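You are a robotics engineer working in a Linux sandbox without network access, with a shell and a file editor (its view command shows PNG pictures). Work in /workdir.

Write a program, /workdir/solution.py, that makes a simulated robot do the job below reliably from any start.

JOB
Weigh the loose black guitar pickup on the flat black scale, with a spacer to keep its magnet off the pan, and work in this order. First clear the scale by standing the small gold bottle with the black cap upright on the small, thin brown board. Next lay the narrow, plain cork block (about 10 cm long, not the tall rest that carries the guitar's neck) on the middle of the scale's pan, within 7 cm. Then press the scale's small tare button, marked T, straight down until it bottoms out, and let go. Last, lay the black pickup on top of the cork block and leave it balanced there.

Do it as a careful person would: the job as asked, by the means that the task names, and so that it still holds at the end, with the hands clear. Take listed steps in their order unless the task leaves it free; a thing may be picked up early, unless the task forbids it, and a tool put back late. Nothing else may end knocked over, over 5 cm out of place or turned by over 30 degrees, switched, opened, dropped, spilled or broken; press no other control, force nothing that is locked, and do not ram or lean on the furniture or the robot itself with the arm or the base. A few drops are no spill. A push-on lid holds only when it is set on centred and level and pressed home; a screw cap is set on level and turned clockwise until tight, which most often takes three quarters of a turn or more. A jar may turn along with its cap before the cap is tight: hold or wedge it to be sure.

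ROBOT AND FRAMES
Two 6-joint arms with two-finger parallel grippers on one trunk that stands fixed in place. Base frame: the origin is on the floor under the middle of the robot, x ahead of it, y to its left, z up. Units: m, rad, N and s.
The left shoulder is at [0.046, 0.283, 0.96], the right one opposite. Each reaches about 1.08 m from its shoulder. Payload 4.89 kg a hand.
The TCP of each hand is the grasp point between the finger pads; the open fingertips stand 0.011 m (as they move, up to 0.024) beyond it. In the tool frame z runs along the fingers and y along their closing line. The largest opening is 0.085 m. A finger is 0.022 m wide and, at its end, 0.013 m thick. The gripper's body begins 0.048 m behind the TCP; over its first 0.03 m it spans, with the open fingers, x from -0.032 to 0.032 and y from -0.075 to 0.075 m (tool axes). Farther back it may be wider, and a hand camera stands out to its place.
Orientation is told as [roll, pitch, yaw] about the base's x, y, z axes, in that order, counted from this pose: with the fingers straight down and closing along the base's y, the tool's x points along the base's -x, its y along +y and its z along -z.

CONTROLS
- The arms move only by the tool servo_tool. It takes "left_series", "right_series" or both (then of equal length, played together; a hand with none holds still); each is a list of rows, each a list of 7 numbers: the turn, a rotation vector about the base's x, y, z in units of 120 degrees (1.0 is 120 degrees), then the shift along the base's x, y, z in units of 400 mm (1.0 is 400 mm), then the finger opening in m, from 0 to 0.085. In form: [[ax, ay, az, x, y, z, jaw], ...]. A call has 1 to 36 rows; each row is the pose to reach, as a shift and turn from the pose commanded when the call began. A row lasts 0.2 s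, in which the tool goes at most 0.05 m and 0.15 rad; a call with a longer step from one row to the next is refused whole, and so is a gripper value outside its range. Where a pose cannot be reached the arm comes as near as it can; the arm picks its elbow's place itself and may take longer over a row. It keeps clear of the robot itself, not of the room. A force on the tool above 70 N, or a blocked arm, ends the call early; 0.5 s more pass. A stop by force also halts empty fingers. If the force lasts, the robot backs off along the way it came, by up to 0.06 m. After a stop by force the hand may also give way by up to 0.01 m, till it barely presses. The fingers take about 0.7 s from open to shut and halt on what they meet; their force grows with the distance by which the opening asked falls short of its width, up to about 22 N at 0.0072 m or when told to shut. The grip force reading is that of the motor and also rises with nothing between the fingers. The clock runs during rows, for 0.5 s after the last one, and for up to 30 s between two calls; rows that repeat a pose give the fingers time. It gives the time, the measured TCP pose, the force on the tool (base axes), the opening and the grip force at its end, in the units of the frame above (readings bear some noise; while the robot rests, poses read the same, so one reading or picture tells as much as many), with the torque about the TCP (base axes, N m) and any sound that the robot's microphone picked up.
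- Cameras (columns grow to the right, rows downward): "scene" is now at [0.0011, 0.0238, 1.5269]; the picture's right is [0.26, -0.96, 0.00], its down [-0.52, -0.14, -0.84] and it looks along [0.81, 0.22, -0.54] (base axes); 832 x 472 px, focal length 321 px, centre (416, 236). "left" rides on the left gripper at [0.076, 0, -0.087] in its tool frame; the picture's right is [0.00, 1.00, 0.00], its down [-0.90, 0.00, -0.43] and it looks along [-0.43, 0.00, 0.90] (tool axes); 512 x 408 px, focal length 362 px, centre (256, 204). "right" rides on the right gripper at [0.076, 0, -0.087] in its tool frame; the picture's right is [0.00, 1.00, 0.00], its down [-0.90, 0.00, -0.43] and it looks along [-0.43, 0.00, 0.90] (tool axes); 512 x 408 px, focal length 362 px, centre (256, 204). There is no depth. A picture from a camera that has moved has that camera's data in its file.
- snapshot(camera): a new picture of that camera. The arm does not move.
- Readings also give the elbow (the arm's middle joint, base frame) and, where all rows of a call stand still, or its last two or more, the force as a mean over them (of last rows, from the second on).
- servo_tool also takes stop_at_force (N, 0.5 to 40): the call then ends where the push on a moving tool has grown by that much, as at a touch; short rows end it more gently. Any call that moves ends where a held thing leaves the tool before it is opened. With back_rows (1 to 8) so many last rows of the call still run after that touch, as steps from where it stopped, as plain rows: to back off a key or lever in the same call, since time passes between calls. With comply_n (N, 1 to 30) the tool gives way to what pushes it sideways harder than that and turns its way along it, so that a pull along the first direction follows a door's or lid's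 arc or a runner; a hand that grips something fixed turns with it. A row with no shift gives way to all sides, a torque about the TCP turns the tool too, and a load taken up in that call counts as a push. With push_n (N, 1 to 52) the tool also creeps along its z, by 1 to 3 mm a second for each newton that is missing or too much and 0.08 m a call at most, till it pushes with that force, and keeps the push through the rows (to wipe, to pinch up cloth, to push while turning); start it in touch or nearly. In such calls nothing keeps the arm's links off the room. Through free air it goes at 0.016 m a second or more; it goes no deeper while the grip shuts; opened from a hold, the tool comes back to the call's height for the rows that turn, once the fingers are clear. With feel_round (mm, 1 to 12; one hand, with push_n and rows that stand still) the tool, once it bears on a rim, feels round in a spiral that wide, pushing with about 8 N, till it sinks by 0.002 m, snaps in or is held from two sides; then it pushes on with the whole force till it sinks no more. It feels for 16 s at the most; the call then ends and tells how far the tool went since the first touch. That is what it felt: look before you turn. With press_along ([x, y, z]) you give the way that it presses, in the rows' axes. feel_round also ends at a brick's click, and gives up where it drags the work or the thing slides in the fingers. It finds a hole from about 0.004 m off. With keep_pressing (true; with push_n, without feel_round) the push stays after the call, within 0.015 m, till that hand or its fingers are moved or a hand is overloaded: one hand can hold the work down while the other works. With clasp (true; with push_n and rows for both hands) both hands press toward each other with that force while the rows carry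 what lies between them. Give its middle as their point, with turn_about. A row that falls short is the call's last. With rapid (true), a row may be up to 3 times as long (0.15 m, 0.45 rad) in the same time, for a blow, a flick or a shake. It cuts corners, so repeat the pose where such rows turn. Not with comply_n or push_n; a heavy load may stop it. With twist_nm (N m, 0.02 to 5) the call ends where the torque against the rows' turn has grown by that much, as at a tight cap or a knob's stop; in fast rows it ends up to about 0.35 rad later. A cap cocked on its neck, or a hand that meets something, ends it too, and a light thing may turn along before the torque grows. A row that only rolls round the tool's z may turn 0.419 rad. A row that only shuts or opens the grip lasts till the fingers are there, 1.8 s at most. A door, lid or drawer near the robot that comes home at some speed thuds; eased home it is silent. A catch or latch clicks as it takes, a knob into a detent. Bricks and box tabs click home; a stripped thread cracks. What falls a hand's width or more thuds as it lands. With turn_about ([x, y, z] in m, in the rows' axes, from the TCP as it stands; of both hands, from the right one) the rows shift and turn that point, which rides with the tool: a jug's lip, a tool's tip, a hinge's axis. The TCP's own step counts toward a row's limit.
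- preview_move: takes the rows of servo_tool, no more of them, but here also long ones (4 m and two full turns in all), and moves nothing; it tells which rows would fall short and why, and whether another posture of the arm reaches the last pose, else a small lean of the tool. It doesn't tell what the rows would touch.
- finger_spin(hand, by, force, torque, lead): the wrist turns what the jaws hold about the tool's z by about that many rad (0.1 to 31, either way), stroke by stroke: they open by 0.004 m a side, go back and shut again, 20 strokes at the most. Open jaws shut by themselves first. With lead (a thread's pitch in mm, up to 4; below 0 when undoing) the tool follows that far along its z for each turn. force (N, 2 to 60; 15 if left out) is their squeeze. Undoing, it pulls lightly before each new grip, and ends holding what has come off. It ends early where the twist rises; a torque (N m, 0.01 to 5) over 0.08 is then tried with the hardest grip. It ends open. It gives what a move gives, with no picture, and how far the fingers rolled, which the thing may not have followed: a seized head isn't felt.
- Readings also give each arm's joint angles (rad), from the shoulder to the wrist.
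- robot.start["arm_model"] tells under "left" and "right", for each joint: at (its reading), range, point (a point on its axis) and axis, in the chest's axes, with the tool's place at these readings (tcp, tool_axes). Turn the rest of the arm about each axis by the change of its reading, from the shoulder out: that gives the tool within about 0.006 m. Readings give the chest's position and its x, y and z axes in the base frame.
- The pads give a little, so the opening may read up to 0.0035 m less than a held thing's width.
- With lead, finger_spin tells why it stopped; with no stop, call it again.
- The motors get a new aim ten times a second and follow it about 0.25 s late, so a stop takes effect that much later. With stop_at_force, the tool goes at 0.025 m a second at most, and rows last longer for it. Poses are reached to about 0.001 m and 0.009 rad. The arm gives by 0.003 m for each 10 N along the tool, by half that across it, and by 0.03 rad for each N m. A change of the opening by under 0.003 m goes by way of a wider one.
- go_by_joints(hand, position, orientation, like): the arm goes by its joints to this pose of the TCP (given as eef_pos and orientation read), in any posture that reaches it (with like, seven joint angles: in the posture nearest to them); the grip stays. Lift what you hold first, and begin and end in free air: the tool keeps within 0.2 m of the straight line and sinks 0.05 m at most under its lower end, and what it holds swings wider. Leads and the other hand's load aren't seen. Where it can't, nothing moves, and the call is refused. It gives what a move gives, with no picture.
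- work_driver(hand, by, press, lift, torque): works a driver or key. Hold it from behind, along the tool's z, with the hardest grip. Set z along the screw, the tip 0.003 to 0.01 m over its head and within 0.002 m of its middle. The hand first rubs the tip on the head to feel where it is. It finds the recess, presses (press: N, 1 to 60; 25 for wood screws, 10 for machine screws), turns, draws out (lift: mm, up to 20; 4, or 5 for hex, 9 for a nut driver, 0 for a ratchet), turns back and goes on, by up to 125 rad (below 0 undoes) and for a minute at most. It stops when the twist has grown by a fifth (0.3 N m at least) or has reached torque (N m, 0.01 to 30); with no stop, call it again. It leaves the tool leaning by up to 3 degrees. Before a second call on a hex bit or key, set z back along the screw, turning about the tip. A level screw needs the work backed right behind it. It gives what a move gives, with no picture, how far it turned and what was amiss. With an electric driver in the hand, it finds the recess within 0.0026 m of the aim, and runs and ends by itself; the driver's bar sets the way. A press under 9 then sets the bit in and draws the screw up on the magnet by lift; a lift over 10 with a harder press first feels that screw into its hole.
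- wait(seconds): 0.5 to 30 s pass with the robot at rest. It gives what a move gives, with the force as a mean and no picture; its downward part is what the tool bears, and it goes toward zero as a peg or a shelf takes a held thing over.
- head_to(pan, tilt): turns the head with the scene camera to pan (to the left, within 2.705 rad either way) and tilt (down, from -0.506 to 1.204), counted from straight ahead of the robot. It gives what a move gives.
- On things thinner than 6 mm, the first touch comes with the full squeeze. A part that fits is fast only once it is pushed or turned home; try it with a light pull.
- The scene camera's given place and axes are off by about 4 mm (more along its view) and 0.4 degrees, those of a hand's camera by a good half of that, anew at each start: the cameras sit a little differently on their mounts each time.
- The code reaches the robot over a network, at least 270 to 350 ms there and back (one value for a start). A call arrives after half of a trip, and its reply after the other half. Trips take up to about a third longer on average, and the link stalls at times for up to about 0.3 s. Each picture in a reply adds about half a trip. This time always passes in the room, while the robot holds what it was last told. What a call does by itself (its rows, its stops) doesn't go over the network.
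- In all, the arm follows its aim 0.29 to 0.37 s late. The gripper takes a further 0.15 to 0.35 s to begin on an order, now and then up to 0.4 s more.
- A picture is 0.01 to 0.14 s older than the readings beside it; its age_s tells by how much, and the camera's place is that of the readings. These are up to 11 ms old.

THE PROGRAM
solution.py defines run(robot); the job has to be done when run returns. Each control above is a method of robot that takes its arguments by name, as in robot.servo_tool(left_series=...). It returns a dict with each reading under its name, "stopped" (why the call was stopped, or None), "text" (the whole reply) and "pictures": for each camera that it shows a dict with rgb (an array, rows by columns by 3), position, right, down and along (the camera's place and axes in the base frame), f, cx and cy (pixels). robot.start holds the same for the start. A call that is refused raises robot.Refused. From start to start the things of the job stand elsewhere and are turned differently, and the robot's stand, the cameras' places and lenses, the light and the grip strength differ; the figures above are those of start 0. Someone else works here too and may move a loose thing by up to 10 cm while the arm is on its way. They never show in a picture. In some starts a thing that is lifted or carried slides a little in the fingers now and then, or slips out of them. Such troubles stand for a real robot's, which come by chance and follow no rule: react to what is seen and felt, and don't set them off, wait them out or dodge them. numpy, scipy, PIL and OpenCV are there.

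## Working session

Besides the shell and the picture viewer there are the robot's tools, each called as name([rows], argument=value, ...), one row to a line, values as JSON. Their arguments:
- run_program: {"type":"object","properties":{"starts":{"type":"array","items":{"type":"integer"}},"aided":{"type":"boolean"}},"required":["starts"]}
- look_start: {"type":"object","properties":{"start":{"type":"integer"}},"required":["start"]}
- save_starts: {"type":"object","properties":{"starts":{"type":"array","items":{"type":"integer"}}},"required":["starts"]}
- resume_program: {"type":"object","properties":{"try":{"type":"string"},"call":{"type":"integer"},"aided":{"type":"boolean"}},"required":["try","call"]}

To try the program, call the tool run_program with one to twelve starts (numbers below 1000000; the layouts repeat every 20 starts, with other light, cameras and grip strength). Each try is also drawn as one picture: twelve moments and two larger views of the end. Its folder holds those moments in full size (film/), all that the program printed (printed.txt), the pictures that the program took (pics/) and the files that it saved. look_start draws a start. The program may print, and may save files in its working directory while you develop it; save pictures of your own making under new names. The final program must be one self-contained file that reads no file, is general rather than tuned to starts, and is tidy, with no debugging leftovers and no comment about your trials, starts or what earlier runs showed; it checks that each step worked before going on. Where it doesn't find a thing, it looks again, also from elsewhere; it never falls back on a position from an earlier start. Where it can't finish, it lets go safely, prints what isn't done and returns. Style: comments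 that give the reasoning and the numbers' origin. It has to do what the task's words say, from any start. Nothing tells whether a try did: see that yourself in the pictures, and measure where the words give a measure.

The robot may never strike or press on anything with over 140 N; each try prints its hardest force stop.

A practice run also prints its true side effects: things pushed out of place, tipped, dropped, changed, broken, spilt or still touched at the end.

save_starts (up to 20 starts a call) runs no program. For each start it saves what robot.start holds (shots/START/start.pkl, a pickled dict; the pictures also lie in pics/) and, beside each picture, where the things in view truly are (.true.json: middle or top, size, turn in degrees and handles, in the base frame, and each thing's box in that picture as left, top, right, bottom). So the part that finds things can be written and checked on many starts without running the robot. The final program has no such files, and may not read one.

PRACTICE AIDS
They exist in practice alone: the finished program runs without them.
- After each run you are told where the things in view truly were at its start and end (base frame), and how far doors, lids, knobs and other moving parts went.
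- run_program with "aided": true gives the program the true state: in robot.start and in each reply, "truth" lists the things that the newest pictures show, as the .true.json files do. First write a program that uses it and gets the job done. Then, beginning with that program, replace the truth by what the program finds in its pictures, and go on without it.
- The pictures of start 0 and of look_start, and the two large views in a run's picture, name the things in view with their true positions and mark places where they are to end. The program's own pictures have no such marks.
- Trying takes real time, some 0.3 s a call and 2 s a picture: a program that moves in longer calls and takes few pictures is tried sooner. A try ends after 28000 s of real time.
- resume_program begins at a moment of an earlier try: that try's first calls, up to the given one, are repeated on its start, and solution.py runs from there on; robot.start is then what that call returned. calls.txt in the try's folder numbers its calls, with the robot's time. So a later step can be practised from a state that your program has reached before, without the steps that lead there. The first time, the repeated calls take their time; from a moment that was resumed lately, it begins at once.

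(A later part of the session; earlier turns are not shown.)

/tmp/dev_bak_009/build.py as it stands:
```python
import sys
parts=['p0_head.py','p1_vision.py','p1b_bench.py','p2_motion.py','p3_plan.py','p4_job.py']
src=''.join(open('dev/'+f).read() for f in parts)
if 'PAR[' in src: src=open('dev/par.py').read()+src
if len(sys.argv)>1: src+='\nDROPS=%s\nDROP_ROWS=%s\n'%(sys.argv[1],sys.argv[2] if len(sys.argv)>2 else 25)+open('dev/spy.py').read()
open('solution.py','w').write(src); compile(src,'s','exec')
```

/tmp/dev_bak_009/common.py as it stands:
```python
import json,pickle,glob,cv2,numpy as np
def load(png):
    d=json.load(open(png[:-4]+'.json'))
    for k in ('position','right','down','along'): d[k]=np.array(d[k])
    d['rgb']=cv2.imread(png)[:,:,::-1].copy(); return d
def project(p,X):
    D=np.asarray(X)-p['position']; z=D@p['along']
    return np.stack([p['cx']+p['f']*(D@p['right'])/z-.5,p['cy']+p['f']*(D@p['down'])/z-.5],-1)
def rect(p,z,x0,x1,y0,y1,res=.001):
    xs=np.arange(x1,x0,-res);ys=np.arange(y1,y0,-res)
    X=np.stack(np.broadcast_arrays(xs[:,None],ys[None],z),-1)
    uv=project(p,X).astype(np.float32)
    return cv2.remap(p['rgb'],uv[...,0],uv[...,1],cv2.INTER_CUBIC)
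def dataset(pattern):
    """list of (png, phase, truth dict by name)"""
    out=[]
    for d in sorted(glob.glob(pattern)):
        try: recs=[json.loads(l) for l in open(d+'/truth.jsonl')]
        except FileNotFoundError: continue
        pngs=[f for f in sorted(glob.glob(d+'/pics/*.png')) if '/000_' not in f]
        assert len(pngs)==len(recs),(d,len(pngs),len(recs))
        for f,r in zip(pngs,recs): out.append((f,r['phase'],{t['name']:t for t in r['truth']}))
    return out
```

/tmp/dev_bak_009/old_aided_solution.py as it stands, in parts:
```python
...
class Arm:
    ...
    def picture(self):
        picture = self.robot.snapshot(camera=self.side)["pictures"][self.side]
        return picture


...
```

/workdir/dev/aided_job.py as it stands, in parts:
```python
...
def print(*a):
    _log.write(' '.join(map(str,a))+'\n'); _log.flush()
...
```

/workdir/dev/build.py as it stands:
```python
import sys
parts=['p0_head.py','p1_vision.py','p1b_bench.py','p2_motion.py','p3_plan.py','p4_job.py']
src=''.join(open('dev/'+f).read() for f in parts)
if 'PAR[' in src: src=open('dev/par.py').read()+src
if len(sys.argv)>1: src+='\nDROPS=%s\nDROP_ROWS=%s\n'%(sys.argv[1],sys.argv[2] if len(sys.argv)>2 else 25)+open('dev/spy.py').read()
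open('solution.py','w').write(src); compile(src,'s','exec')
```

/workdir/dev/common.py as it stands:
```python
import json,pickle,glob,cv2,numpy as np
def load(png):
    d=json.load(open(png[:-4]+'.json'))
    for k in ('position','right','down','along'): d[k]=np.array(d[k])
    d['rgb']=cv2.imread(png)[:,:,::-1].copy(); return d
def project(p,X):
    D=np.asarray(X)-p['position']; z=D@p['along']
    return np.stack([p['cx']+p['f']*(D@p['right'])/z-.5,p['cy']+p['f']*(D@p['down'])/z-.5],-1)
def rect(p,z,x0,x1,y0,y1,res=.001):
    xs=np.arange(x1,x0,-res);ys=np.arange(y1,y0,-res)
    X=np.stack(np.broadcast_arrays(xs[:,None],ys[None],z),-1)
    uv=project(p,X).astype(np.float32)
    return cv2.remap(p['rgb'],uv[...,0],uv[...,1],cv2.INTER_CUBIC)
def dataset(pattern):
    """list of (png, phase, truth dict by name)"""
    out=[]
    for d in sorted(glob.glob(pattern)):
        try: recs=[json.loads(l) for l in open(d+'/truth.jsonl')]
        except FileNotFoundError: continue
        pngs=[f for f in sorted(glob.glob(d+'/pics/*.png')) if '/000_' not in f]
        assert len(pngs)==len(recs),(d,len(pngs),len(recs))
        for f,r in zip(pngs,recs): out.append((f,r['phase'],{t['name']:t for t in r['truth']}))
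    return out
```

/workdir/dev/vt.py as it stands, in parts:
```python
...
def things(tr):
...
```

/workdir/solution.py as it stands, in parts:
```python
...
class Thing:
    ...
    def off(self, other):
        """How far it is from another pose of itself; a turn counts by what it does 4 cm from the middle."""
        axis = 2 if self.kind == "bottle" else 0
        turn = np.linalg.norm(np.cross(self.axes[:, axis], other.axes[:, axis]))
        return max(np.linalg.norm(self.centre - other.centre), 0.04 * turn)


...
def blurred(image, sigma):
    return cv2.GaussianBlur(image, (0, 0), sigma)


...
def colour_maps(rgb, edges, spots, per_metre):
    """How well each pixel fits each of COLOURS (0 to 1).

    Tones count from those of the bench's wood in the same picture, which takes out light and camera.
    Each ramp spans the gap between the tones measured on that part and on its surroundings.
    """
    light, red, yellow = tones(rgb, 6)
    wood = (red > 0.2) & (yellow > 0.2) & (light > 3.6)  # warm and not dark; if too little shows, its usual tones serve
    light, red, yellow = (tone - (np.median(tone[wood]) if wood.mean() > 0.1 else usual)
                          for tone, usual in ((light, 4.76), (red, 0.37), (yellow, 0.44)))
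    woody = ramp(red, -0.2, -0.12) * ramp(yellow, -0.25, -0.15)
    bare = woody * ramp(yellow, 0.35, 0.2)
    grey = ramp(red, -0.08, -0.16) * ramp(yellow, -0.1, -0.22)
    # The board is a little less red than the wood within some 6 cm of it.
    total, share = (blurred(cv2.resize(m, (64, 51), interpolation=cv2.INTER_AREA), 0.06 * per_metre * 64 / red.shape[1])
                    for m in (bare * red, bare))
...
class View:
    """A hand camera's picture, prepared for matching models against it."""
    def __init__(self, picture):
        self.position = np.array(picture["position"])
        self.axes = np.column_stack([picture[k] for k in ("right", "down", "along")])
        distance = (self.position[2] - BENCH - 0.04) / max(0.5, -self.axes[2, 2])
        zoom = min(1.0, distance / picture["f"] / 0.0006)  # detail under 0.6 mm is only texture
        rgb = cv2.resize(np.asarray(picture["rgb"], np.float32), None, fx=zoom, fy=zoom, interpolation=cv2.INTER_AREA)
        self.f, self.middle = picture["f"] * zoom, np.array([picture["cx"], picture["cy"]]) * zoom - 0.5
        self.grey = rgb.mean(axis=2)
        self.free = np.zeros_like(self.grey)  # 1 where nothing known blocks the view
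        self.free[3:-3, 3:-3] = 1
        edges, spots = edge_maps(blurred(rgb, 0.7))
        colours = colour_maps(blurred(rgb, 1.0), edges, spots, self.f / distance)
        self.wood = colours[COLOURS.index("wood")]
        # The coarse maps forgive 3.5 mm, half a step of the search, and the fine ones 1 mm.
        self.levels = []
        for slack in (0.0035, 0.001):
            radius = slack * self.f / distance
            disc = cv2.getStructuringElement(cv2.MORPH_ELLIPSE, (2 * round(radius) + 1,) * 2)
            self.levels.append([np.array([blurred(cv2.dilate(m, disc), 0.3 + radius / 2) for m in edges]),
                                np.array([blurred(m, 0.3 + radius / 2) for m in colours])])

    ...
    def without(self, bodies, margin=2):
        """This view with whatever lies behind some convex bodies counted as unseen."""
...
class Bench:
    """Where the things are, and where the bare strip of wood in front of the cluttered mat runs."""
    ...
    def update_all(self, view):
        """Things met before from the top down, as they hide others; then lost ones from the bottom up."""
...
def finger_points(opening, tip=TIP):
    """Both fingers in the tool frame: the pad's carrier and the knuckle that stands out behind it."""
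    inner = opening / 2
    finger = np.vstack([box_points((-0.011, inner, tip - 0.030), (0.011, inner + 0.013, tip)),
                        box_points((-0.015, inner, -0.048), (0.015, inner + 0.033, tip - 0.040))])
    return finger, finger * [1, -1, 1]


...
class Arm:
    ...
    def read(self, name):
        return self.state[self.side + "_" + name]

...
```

```bash
cd /workdir; python3 - <<'E'
import glob,cv2,numpy as np,os
# camera traits of each start relative to the same layout's median picture (same pose per layout?)
recs={}
for d in glob.glob('shots/*')+glob.glob('runs/*_start*'):
    s=int(d.split('start')[-1]) if 'runs' in d else int(d.split('/')[-1])
    for c in ('left','right'):
        f=f'{d}/pics/000_{c}.png'
        if os.path.exists(f) and (s,c) not in recs:
            im=cv2.imread(f)[:,:,::-1].astype(np.float32)
            g=im.mean(2); b=cv2.GaussianBlur(im,(0,0),2); L=np.log(b+6)
            wood=(L[...,0]-L[...,1]>.15)&(L[...,1]-L[...,2]>.1)&(g>np.percentile(g,70))
            if wood.sum()<500: wood=g>np.percentile(g,90)
            lap=cv2.Laplacian(g,-1); noise=np.median(np.abs(lap[wood]))
            s1=cv2.GaussianBlur(g,(0,0),.6); s2=cv2.GaussianBlur(g,(0,0),2.5)
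            gm=lambda x:np.percentile(np.hypot(cv2.Sobel(x,-1,1,0),cv2.Sobel(x,-1,0,1)),99.5)
            recs[s,c]=[np.median(L.mean(2)[wood]),np.median((L[...,0]-L[...,1])[wood]),np.median((L[...,1]-L[...,2])[wood]),noise,gm(s1)/gm(s2),(im.max(2)>250).mean()]
K=list(recs); A=np.array([recs[k] for k in K]); print(len(K))
for j,n in enumerate('light red yellow noise sharp sat'.split()):
    o=np.argsort(A[:,j]); print(n,'median %.2f'%np.median(A[:,j]))
    print('  lo',[(K[i][0],K[i][1][0],round(float(A[i,j]),2)) for i in o[:8]])
    print('  hi',[(K[i][0],K[i][1][0],round(float(A[i,j]),2)) for i in o[-8:]])
E
```

```text
356
light median 4.72
  lo [(113, 'r', 3.77), (202, 'r', 4.46), (229, 'r', 4.48), (26, 'r', 4.48), (250, 'r', 4.49), (114, 'r', 4.49), (31, 'r', 4.5), (216, 'r', 4.5)]
  hi [(105, 'l', 4.93), (17, 'l', 4.93), (274, 'l', 4.93), (286, 'l', 4.95), (45, 'l', 4.97), (42, 'r', 4.97), (37, 'l', 4.99), (3, 'l', 5.0)]
red median 0.37
  lo [(280, 'l', 0.22), (103, 'l', 0.25), (286, 'l', 0.26), (7, 'r', 0.27), (42, 'r', 0.28), (50, 'l', 0.28), (42, 'l', 0.28), (210, 'l', 0.29)]
  hi [(248, 'r', 0.43), (21, 'r', 0.44), (41, 'l', 0.44), (28, 'r', 0.44), (247, 'r', 0.45), (113, 'r', 0.48), (57, 'l', 0.48), (244, 'l', 0.49)]
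yellow median 0.43
  lo [(280, 'l', 0.32), (30, 'l', 0.33), (210, 'l', 0.33), (270, 'l', 0.34), (240, 'l', 0.34), (34, 'l', 0.34), (103, 'l', 0.34), (40, 'l', 0.34)]
  hi [(207, 'r', 0.5), (112, 'r', 0.51), (249, 'r', 0.51), (244, 'l', 0.51), (21, 'r', 0.52), (47, 'r', 0.52), (247, 'r', 0.52), (113, 'r', 0.55)]
noise median 3.67
  lo [(56, 'r', 2.0), (267, 'r', 2.33), (238, 'l', 2.33), (113, 'r', 2.33), (206, 'l', 2.33), (255, 'r', 2.33), (45, 'r', 2.33), (220, 'l', 2.33)]
  hi [(22, 'r', 6.67), (228, 'l', 6.67), (105, 'l', 6.67), (266, 'r', 7.0), (270, 'r', 7.33), (264, 'l', 7.33), (101, 'r', 7.67), (3, 'l', 7.67)]
sharp median 2.57
  lo [(56, 'r', 1.84), (238, 'l', 1.86), (258, 'l', 1.95), (259, 'l', 1.98), (282, 'l', 1.98), (220, 'l', 1.98), (27, 'l', 1.99), (52, 'l', 1.99)]
  hi [(270, 'r', 3.33), (287, 'r', 3.34), (22, 'r', 3.35), (266, 'r', 3.35), (108, 'r', 3.39), (6, 'r', 3.48), (9, 'r', 3.64), (37, 'r', 3.96)]
sat median 0.00
  lo [(219, 'l', 0.0), (8, 'l', 0.0), (265, 'l', 0.0), (271, 'l', 0.0), (207, 'l', 0.0), (271, 'r', 0.0), (272, 'l', 0.0), (286, 'r', 0.0)]
  hi [(15, 'r', 0.01), (19, 'r', 0.01), (213, 'r', 0.01), (9, 'r', 0.01), (295, 'r', 0.01), (5, 'r', 0.01), (46, 'r', 0.02), (3, 'l', 0.02)]
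```

```bash
cd /workdir; cat dev/p2_motion.py; sed -n '1,/^for c in/p' dev/v1.py; cat runs/012_start113/pics/004_right.json; nproc
```

```text
# ------------------------------------------------------------------ the arms

OPEN = 0.085
TIP = 0.023  # the fingertips stand this far beyond the TCP when gripping or shut, 0.011 when open


def pose(point, heading, lean=0.0):
    """A hand pose: the TCP, then the turn about the vertical and the lean about the closing line.

    The fingers always close level; with a lean above 0 they point toward the heading.
    """
    return np.array([point[0], point[1], point[2], heading, lean])


def raised(q, by):
    return q + [0, 0, by, 0, 0]


def tool_axes(q):
    return yawed(q[3]) @ pitched(-q[4]) @ np.diag([-1.0, 1.0, -1.0])


def sampled(corners, step):
    """Poses along straight legs, a step apart; turns stay under the servo's 0.15 rad a row."""
    corners = np.array(corners)
    legs = np.diff(corners, axis=0)
    shifts, turns = np.linalg.norm(legs[:, :3], axis=1), np.linalg.norm(legs[:, 3:], axis=1)
    rows = np.maximum(shifts / step, turns / min(0.13, 8 * step))
    along = np.concatenate([[0], np.cumsum(rows + 1e-6)])
    ticks = np.linspace(0, along[-1], int(np.ceil(along[-1])) + 1)[1:]
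    return list(np.column_stack([np.interp(ticks, along, column) for column in corners.T]))


def finger_points(opening, tip=TIP):
    """Both fingers in the tool frame: the pad's carrier and the knuckle that stands out behind it."""
    inner = opening / 2
    finger = np.vstack([box_points((-0.011, inner, tip - 0.030), (0.011, inner + 0.013, tip)),
                        box_points((-0.015, inner, -0.048), (0.015, inner + 0.033, tip - 0.040))])
    return finger, finger * [1, -1, 1]


# The rest of the hand in the tool frame: palm, coupling, wrist and camera.
HAND_BODY = np.vstack([box_points((-0.032, -0.05, -0.078), (0.032, 0.05, -0.048), 0.02),
                       box_points((-0.045, -0.045, -0.19), (0.045, 0.045, -0.09), 0.045),
                       box_points((-0.06, -0.06, -0.30), (0.06, 0.06, -0.19), 0.06),
                       box_points((0.04, -0.022, -0.11), (0.096, 0.022, -0.068), 0.022)])


@functools.lru_cache
def hand_points(opening):
    return np.vstack([*finger_points(opening), HAND_BODY])


class Arm:
    """One arm with its hand and camera, moved in terms of hand poses."""

    # Upper arm and forearm add up to 0.817; the elbow is kept a little bent.
    STRETCH = 0.800

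    def __init__(self, robot, side):
        self.robot, self.side, self.state = robot, side, robot.start
        self.sign = 1 if side == "left" else -1
        self.opening, self.aim = OPEN, np.array(self.read("eef_pos"))
        model = robot.start["arm_model"][side]
        points, axes = np.array(model["point"]), np.array(model["axis"])
        self.shoulder = points[0] + robot.start["chest position"]
        self.offset = (points[6] - points[0]) @ axes[1]
        self.hand_length = np.linalg.norm(np.cross(points[5] - model["tcp"], axes[5]))
        self.wrist_link = abs((points[6] - points[5]) @ axes[5])

    def read(self, name):
        return self.state[self.side + "_" + name]

    @property
    def axes(self):
        return Rotation.from_euler("xyz", self.read("orientation")).as_matrix() @ np.diag([-1.0, 1.0, -1.0])

    @property
    def q(self):
        """The hand's measured pose."""
        axes = self.axes
        heading = np.arctan2(-axes[0, 1], axes[1, 1])
        lean = np.arctan2(axes[:, 2] @ yawed(heading)[:, 0], -axes[2, 2])
        return self.unwound(pose(self.read("eef_pos"), heading, lean))

    def posture(self, q):
        """Shoulder pan, shoulder-to-wrist distance and wrist roll that a pose asks for."""
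        axes = tool_axes(q)
        wrist = q[:3] - self.hand_length * axes[:, 2] - self.shoulder
        pan = np.arctan2(wrist[1], wrist[0]) - np.arcsin(self.offset / np.hypot(*wrist[:2]))
        normal = yawed(pan)[:, 1]
        link = np.cross(axes[:, 2], normal)
        link /= np.linalg.norm(link)
        stretch = np.linalg.norm(wrist - self.wrist_link * link - self.offset * normal)
        return pan, stretch, np.arctan2(link @ axes[:, 1], -link @ axes[:, 0])

    def unwound(self, q):
        """The same pose with its heading within half a turn of the arm, so that no move winds up the wrist."""
        pan = self.posture(q)[0]
        return pose(q, pan + wrap(q[3] - pan), q[4])

    def reaches(self, q):
        """Each arm also keeps to its own side and the middle, clear of the other."""
        _, stretch, roll = self.posture(q)
        return stretch < self.STRETCH and abs(roll) < deg(165) and self.sign * q[1] > -0.32

    def drawn_in(self, q):
        """A pose drawn toward the shoulder until it is within reach."""
        q = q.copy()
        while self.posture(q)[1] > self.STRETCH:
            q[:2] -= 0.005 * yawed(self.posture(q)[0])[:2, 0]
        return q

    def servo(self, rows, **options):
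        self.state = self.robot.servo_tool(**{self.side + "_series": rows}, **options)
        # Rows count from the place last aimed at, which friction keeps the hand up to 6 mm short of.
        # After a stop or a miss the aim is where the hand has come to; a push leaves it 0.5 mm a newton deeper.
        self.aim = self.aim + 0.4 * np.array(rows[-1][3:6])
        if self.state["stopped"] or "push_n" in options or np.linalg.norm(self.aim - self.read("eef_pos")) > 0.009:
            self.aim = self.read("eef_pos") + 0.0005 * options.get("push_n", 0) * self.axes[:, 2]
        return not self.state["stopped"]

    def go(self, *goals, step=0.04, rest=1, **options):
        """Move through poses by a step each 0.2 s and rest there for some rows. False if the move was stopped."""
        path = sampled([self.q, *goals], step)
        path += path[-1:] * rest
        while path:
            # A call takes 36 rows, and its turns are rotation vectors, which wrap at half a turn.
            start, axes, rows = self.q, self.axes, []
            while path and len(rows) < 36 and np.abs(path[0][3:] - start[3:]).sum() < 2.8:
                q = path.pop(0)
                turn = Rotation.from_matrix(tool_axes(q) @ axes.T).as_rotvec()
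                rows.append([*(turn / deg(120)), *((q[:3] - self.aim) / 0.4), self.opening])
            if not self.servo(rows, **options):
                return False
        return True

    def travel(self, q):
        """Go to a pose; all but small shifts lead over the top of everything near the strip."""
        start, q = self.q, self.unwound(q)
        if apart(start, q) < 0.02 and np.abs(start[3:] - q[3:]).max() < 0.2:
            return self.go(q)
        ends = [raised(end, max(0, CLUTTER + TIP + 0.05 - end[2])) for end in (start, q)]
        return self.go(*(self.drawn_in(p) for p in sampled([start, *ends], 0.02)), q)

    def fingers(self, opening):
        """Open or shut the fingers; gives the width that they come to."""
        self.opening = float(np.clip(opening, 0, OPEN))
        self.servo([[0] * 6 + [self.opening]] * 2)
        return self.read("width")

    def view(self):
        """A new picture, with the fingers masked out."""
        view = View(self.robot.snapshot(camera=self.side)["pictures"][self.side])
        width = self.read("width")
        fingers = finger_points(width, 0.024 - 0.013 * (width / OPEN) ** 3)  # they swing back as they open
        return view.without((self.read("eef_pos") + points @ self.axes.T for points in fingers), margin=5)
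import sys; sys.path.insert(0,'dev'); sys.path.insert(0,'.')
from solution import *
from common import load
from at import pic
def bench(things,front,back,handled):
    b=Bench(); b.front,b.back=front,back; b.handled=set(handled)
    for k,c,y in things: b.note(Thing(k,np.array(c),yawed(deg(y)),.7))
    return b
def show(t): return None if t is None else (t.kind,t.centre.round(3),round(np.degrees(t.yaw)),round(np.degrees(t.tilt)),round(float(t.score),2))
for c in (21,23,25,27):
{"position": [0.5943, -0.0489, 1.2849], "right": [0.0009, 1.0, -0.0007], "down": [0.9028, -0.0004, 0.4301], "along": [0.4301, -0.0011, -0.9028], "f": 361.8, "cx": 256.0, "cy": 204.0, "age_s": 0.04}2
```

```bash
cd /workdir; cp solution.py dev/solution_012.py; cat dev/common.py | head -30; cat > dev/expo.py <<'E'
"""python3 dev/expo.py module variant...: survey pictures of runs 011/012 under other exposures"""
import sys,glob,importlib,os; sys.path.insert(0,'dev'); sys.path.insert(0,'.')
os.environ['OMP_NUM_THREADS']='1'
import numpy as np,cv2
cv2.setNumThreads(1)
from common import load
S=importlib.import_module(sys.argv[1]); import solution_012 as S0
CT=np.column_stack([[0,1,0],[-.903,0,-.43],[-.43,0,.903]])
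def view(S,p):
    A=np.column_stack([p[k] for k in('right','down','along')]); R=A@CT.T; tcp=np.array(p['position'])-R@[.076,0,-.087]
    return S.View(p).without((tcp+pts@R.T for pts in S.finger_points(.085,.011)),margin=5)
def degrade(p,v,rng):
    p=dict(p); im=p['rgb'].astype(np.float32)
    if 'b' in v: im=cv2.GaussianBlur(im,(0,0),v['b'])
    im=im*np.float32(v.get('g',1))*np.array(v.get('c',[1,1,1]),np.float32)+v.get('o',0)
    im=im+rng.normal(0,v.get('n',0)+1e-6,im.shape)
    p['rgb']=np.clip(im.round(),0,255).astype(np.uint8); return p
def survey(S,ps):
    b=S.Bench()
    for p in ps: b.update_all(view(S,p))
    return b
def one(d):
    ps=[load(f) for f in sorted(glob.glob(d+'/pics/*.png')) if '/000_' not in f][:3]
    ref=survey(S0,ps); out=[]
    for v in sys.argv[2:]:
        rng=np.random.default_rng(0)
        b=survey(S,[degrade(p,eval('dict(%s)'%v),rng) for p in ps])
        row=[]
        for k in S.KINDS:
            if k not in ref.things: row.append((np.nan,np.nan))
            elif k not in b.things: row.append((0,-1))
            else: row.append((b.things[k].score,b.things[k].off(ref.things[k])))
        out.append(row)
    return out
if __name__=='__main__':
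    from multiprocessing import Pool
    ds=[d for d in sorted(glob.glob('runs/01[12]_start*')) if '113' not in d]
    R=np.array(Pool(2).map(one,ds))
    for j,v in enumerate(sys.argv[2:]):
        print('%-26s'%v,' | '.join('%s miss %d wrong %d sc %.2f'%(k[:5],(R[:,j,i,1]==-1).sum(),(R[:,j,i,1]>.008).sum(),np.nanmedian(R[:,j,i,0])) for i,k in enumerate(S.KINDS)))
E
time python3 dev/expo.py solution_012 g=1 g=.38 g=.25 g=.25,n=1 g=1.4 g=1.8 g=2.3
```

```text
import json,pickle,glob,cv2,numpy as np
def load(png):
    d=json.load(open(png[:-4]+'.json'))
    for k in ('position','right','down','along'): d[k]=np.array(d[k])
    d['rgb']=cv2.imread(png)[:,:,::-1].copy(); return d
def project(p,X):
    D=np.asarray(X)-p['position']; z=D@p['along']
    return np.stack([p['cx']+p['f']*(D@p['right'])/z-.5,p['cy']+p['f']*(D@p['down'])/z-.5],-1)
def rect(p,z,x0,x1,y0,y1,res=.001):
    xs=np.arange(x1,x0,-res);ys=np.arange(y1,y0,-res)
    X=np.stack(np.broadcast_arrays(xs[:,None],ys[None],z),-1)
    uv=project(p,X).astype(np.float32)
    return cv2.remap(p['rgb'],uv[...,0],uv[...,1],cv2.INTER_CUBIC)
def dataset(pattern):
    """list of (png, phase, truth dict by name)"""
    out=[]
    for d in sorted(glob.glob(pattern)):
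        try: recs=[json.loads(l) for l in open(d+'/truth.jsonl')]
        except FileNotFoundError: continue
        pngs=[f for f in sorted(glob.glob(d+'/pics/*.png')) if '/000_' not in f]
        assert len(pngs)==len(recs),(d,len(pngs),len(recs))
        for f,r in zip(pngs,recs): out.append((f,r['phase'],{t['name']:t for t in r['truth']}))
    return out
g=1                        scale miss 0 wrong 0 sc 0.60 | board miss 0 wrong 0 sc 0.60 | cork miss 0 wrong 0 sc 0.69 | picku miss 0 wrong 0 sc 0.77 | bottl miss 0 wrong 0 sc 0.45
g=.38                      scale miss 0 wrong 0 sc 0.58 | board miss 1 wrong 0 sc 0.56 | cork miss 0 wrong 0 sc 0.65 | picku miss 0 wrong 0 sc 0.74 | bottl miss 0 wrong 0 sc 0.46
g=.25                      scale miss 12 wrong 0 sc 0.00 | board miss 2 wrong 0 sc 0.53 | cork miss 0 wrong 0 sc 0.59 | picku miss 0 wrong 0 sc 0.72 | bottl miss 9 wrong 4 sc 0.29
g=.25,n=1                  scale miss 12 wrong 0 sc 0.00 | board miss 14 wrong 0 sc 0.00 | cork miss 2 wrong 0 sc 0.53 | picku miss 0 wrong 0 sc 0.68 | bottl miss 11 wrong 1 sc 0.00
g=1.4                      scale miss 0 wrong 0 sc 0.60 | board miss 5 wrong 0 sc 0.55 | cork miss 1 wrong 0 sc 0.61 | picku miss 0 wrong 0 sc 0.76 | bottl miss 0 wrong 0 sc 0.45
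g=1.8                      scale miss 5 wrong 0 sc 0.55 | board miss 18 wrong 1 sc 0.00 | cork miss 16 wrong 0 sc 0.00 | picku miss 5 wrong 0 sc 0.66 | bottl miss 5 wrong 0 sc 0.40
g=2.3                      scale miss 18 wrong 0 sc 0.00 | board miss 19 wrong 0 sc 0.00 | cork miss 19 wrong 0 sc 0.00 | picku miss 16 wrong 1 sc 0.00 | bottl miss 18 wrong 0 sc 0.00
real	8m28.857s
user	15m54.966s
sys	0m11.028s
```

```bash
cd /workdir; python3 - <<'E'
import glob,cv2,numpy as np
P=[]
for f in glob.glob('runs/*_start*/pics/*.png'):
    if '/000_' in f or 'scene' in f: continue
    P.append((np.percentile(cv2.imread(f)[::4,::4].mean(2),95),f))
P.sort(); print(len(P)); print([(round(a),f[5:]) for a,f in P[:14]]); print(np.percentile([a for a,_ in P],[.5,1,5,50,95,100]))
E
python3 - <<'E'
s=open('/workdir/solution.py').read()
a=s.replace('''        self.f, self.middle = picture["f"] * zoom''','''        rgb *= max(1.0, 90 / (np.percentile(rgb.mean(axis=2), 95) + 1))
        self.f, self.middle = picture["f"] * zoom''')
open('/workdir/dev/sol_a.py','w').write(a)
b=s.replace('(light > 3.6)','(light > min(3.6, np.percentile(light, 95) - 0.8))')
open('/workdir/dev/sol_b.py','w').write(b)
assert a!=s and b!=s
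E
time python3 dev/expo.py sol_a g=.38,n=1 g=.25,n=1 g=.15,n=.7; python3 dev/expo.py sol_b g=.38,n=1 g=.25,n=1 g=.15,n=.7
```

```text
3032
[(51, '012_start113/pics/004_right.png'), (51, '012_start113/pics/092_right.png'), (52, '012_start113/pics/084_right.png'), (54, '012_start113/pics/078_right.png'), (57, '012_start113/pics/076_right.png'), (61, '012_start113/pics/007_right.png'), (84, '004_start26/pics/166_right.png'), (87, '003_start5/pics/016_left.png'), (90, '004_start26/pics/073_right.png'), (91, '006_start5/pics/024_left.png'), (91, '006_start5/pics/057_left.png'), (92, '004_start26/pics/127_right.png'), (92, '003_start5/pics/014_left.png'), (92, '004_start26/pics/134_right.png')]
[ 92.385       97.77       108.33333333 136.33333333 163.33333333
 205.66666667]
g=.38,n=1                  scale miss 0 wrong 0 sc 0.55 | board miss 5 wrong 0 sc 0.48 | cork miss 0 wrong 0 sc 0.62 | picku miss 0 wrong 0 sc 0.72 | bottl miss 0 wrong 0 sc 0.45
g=.25,n=1                  scale miss 0 wrong 0 sc 0.52 | board miss 11 wrong 0 sc 0.00 | cork miss 2 wrong 0 sc 0.57 | picku miss 0 wrong 0 sc 0.69 | bottl miss 0 wrong 0 sc 0.44
g=.15,n=.7                 scale miss 0 wrong 0 sc 0.50 | board miss 14 wrong 0 sc 0.00 | cork miss 2 wrong 0 sc 0.52 | picku miss 0 wrong 0 sc 0.68 | bottl miss 0 wrong 0 sc 0.42
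g=.38,n=1                  scale miss 0 wrong 0 sc 0.55 | board miss 5 wrong 0 sc 0.47 | cork miss 2 wrong 0 sc 0.61 | picku miss 0 wrong 0 sc 0.70 | bottl miss 0 wrong 0 sc 0.45
g=.25,n=1                  scale miss 0 wrong 0 sc 0.52 | board miss 13 wrong 0 sc 0.00 | cork miss 2 wrong 0 sc 0.53 | picku miss 0 wrong 0 sc 0.67 | bottl miss 0 wrong 0 sc 0.42
g=.15,n=.7                 scale miss 0 wrong 0 sc 0.48 | board miss 17 wrong 0 sc 0.00 | cork miss 6 wrong 0 sc 0.45 | picku miss 0 wrong 0 sc 0.62 | bottl miss 0 wrong 0 sc 0.38
real	4m37.876s
user	8m35.657s
sys	0m8.605s
```

```bash
cd /workdir; python3 - <<'E'
s=open('/workdir/solution.py').read()
for name,k in (('c',0.5),('d',0.8)):
    a=s.replace('''        self.f, self.middle = picture["f"] * zoom''','''        bright = np.percentile(rgb.mean(axis=2), 95) + 1
        if bright < 80:
            rgb = blurred(rgb, %s * np.sqrt(110 / bright)) * np.float32(110 / bright)
        self.f, self.middle = picture["f"] * zoom'''%k)
    open('/workdir/dev/sol_%s.py'%name,'w').write(a)
E
time python3 dev/expo.py sol_c g=.38,n=1 g=.25,n=1 g=.15,n=.7; python3 dev/expo.py sol_d g=.38,n=1 g=.25,n=1 g=.15,n=.7
```

```text
g=.38,n=1                  scale miss 0 wrong 0 sc 0.57 | board miss 2 wrong 0 sc 0.49 | cork miss 0 wrong 0 sc 0.64 | picku miss 0 wrong 0 sc 0.66 | bottl miss 0 wrong 0 sc 0.42
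g=.25,n=1                  scale miss 0 wrong 1 sc 0.56 | board miss 8 wrong 0 sc 0.44 | cork miss 1 wrong 0 sc 0.59 | picku miss 0 wrong 1 sc 0.62 | bottl miss 0 wrong 0 sc 0.40
g=.15,n=.7                 scale miss 0 wrong 0 sc 0.56 | board miss 13 wrong 0 sc 0.00 | cork miss 1 wrong 0 sc 0.58 | picku miss 3 wrong 0 sc 0.50 | bottl miss 0 wrong 0 sc 0.39
Still running in the background as job /tmp/bash_jobs.1000/78d8e45acdd6 (pid 6612).
real	4m41.389s
user	8m37.302s
sys	0m7.529s
```

```bash
cd /workdir; kill -- -$(cat /tmp/bash_jobs.1000/78d8e45acdd6/pid) 2>/dev/null; python3 - <<'E'
p='/workdir/dev/p1_vision.py'; s=open(p).read()
a=s.replace('''        self.f, self.middle = picture["f"] * zoom''','''        # The sunny side of the wood reaches 80 to 200 grey levels; an underexposed picture is brought up to that.
        rgb *= max(1.0, 80 / (np.percentile(rgb.mean(axis=2), 95) + 1))
        self.f, self.middle = picture["f"] * zoom''').replace('The sunny side of the wood reaches','Well-lit wood reaches')
assert a!=s; open(p,'w').write(a)
E
python3 dev/build.py; diff solution.py dev/solution_012.py; python3 -c "import solution"; rm dev/sol_?.py
```

```text
331,332d330
<         # Well-lit wood reaches 80 to 200 grey levels; an underexposed picture is brought up to that.
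<         rgb *= max(1.0, 80 / (np.percentile(rgb.mean(axis=2), 95) + 1))
```

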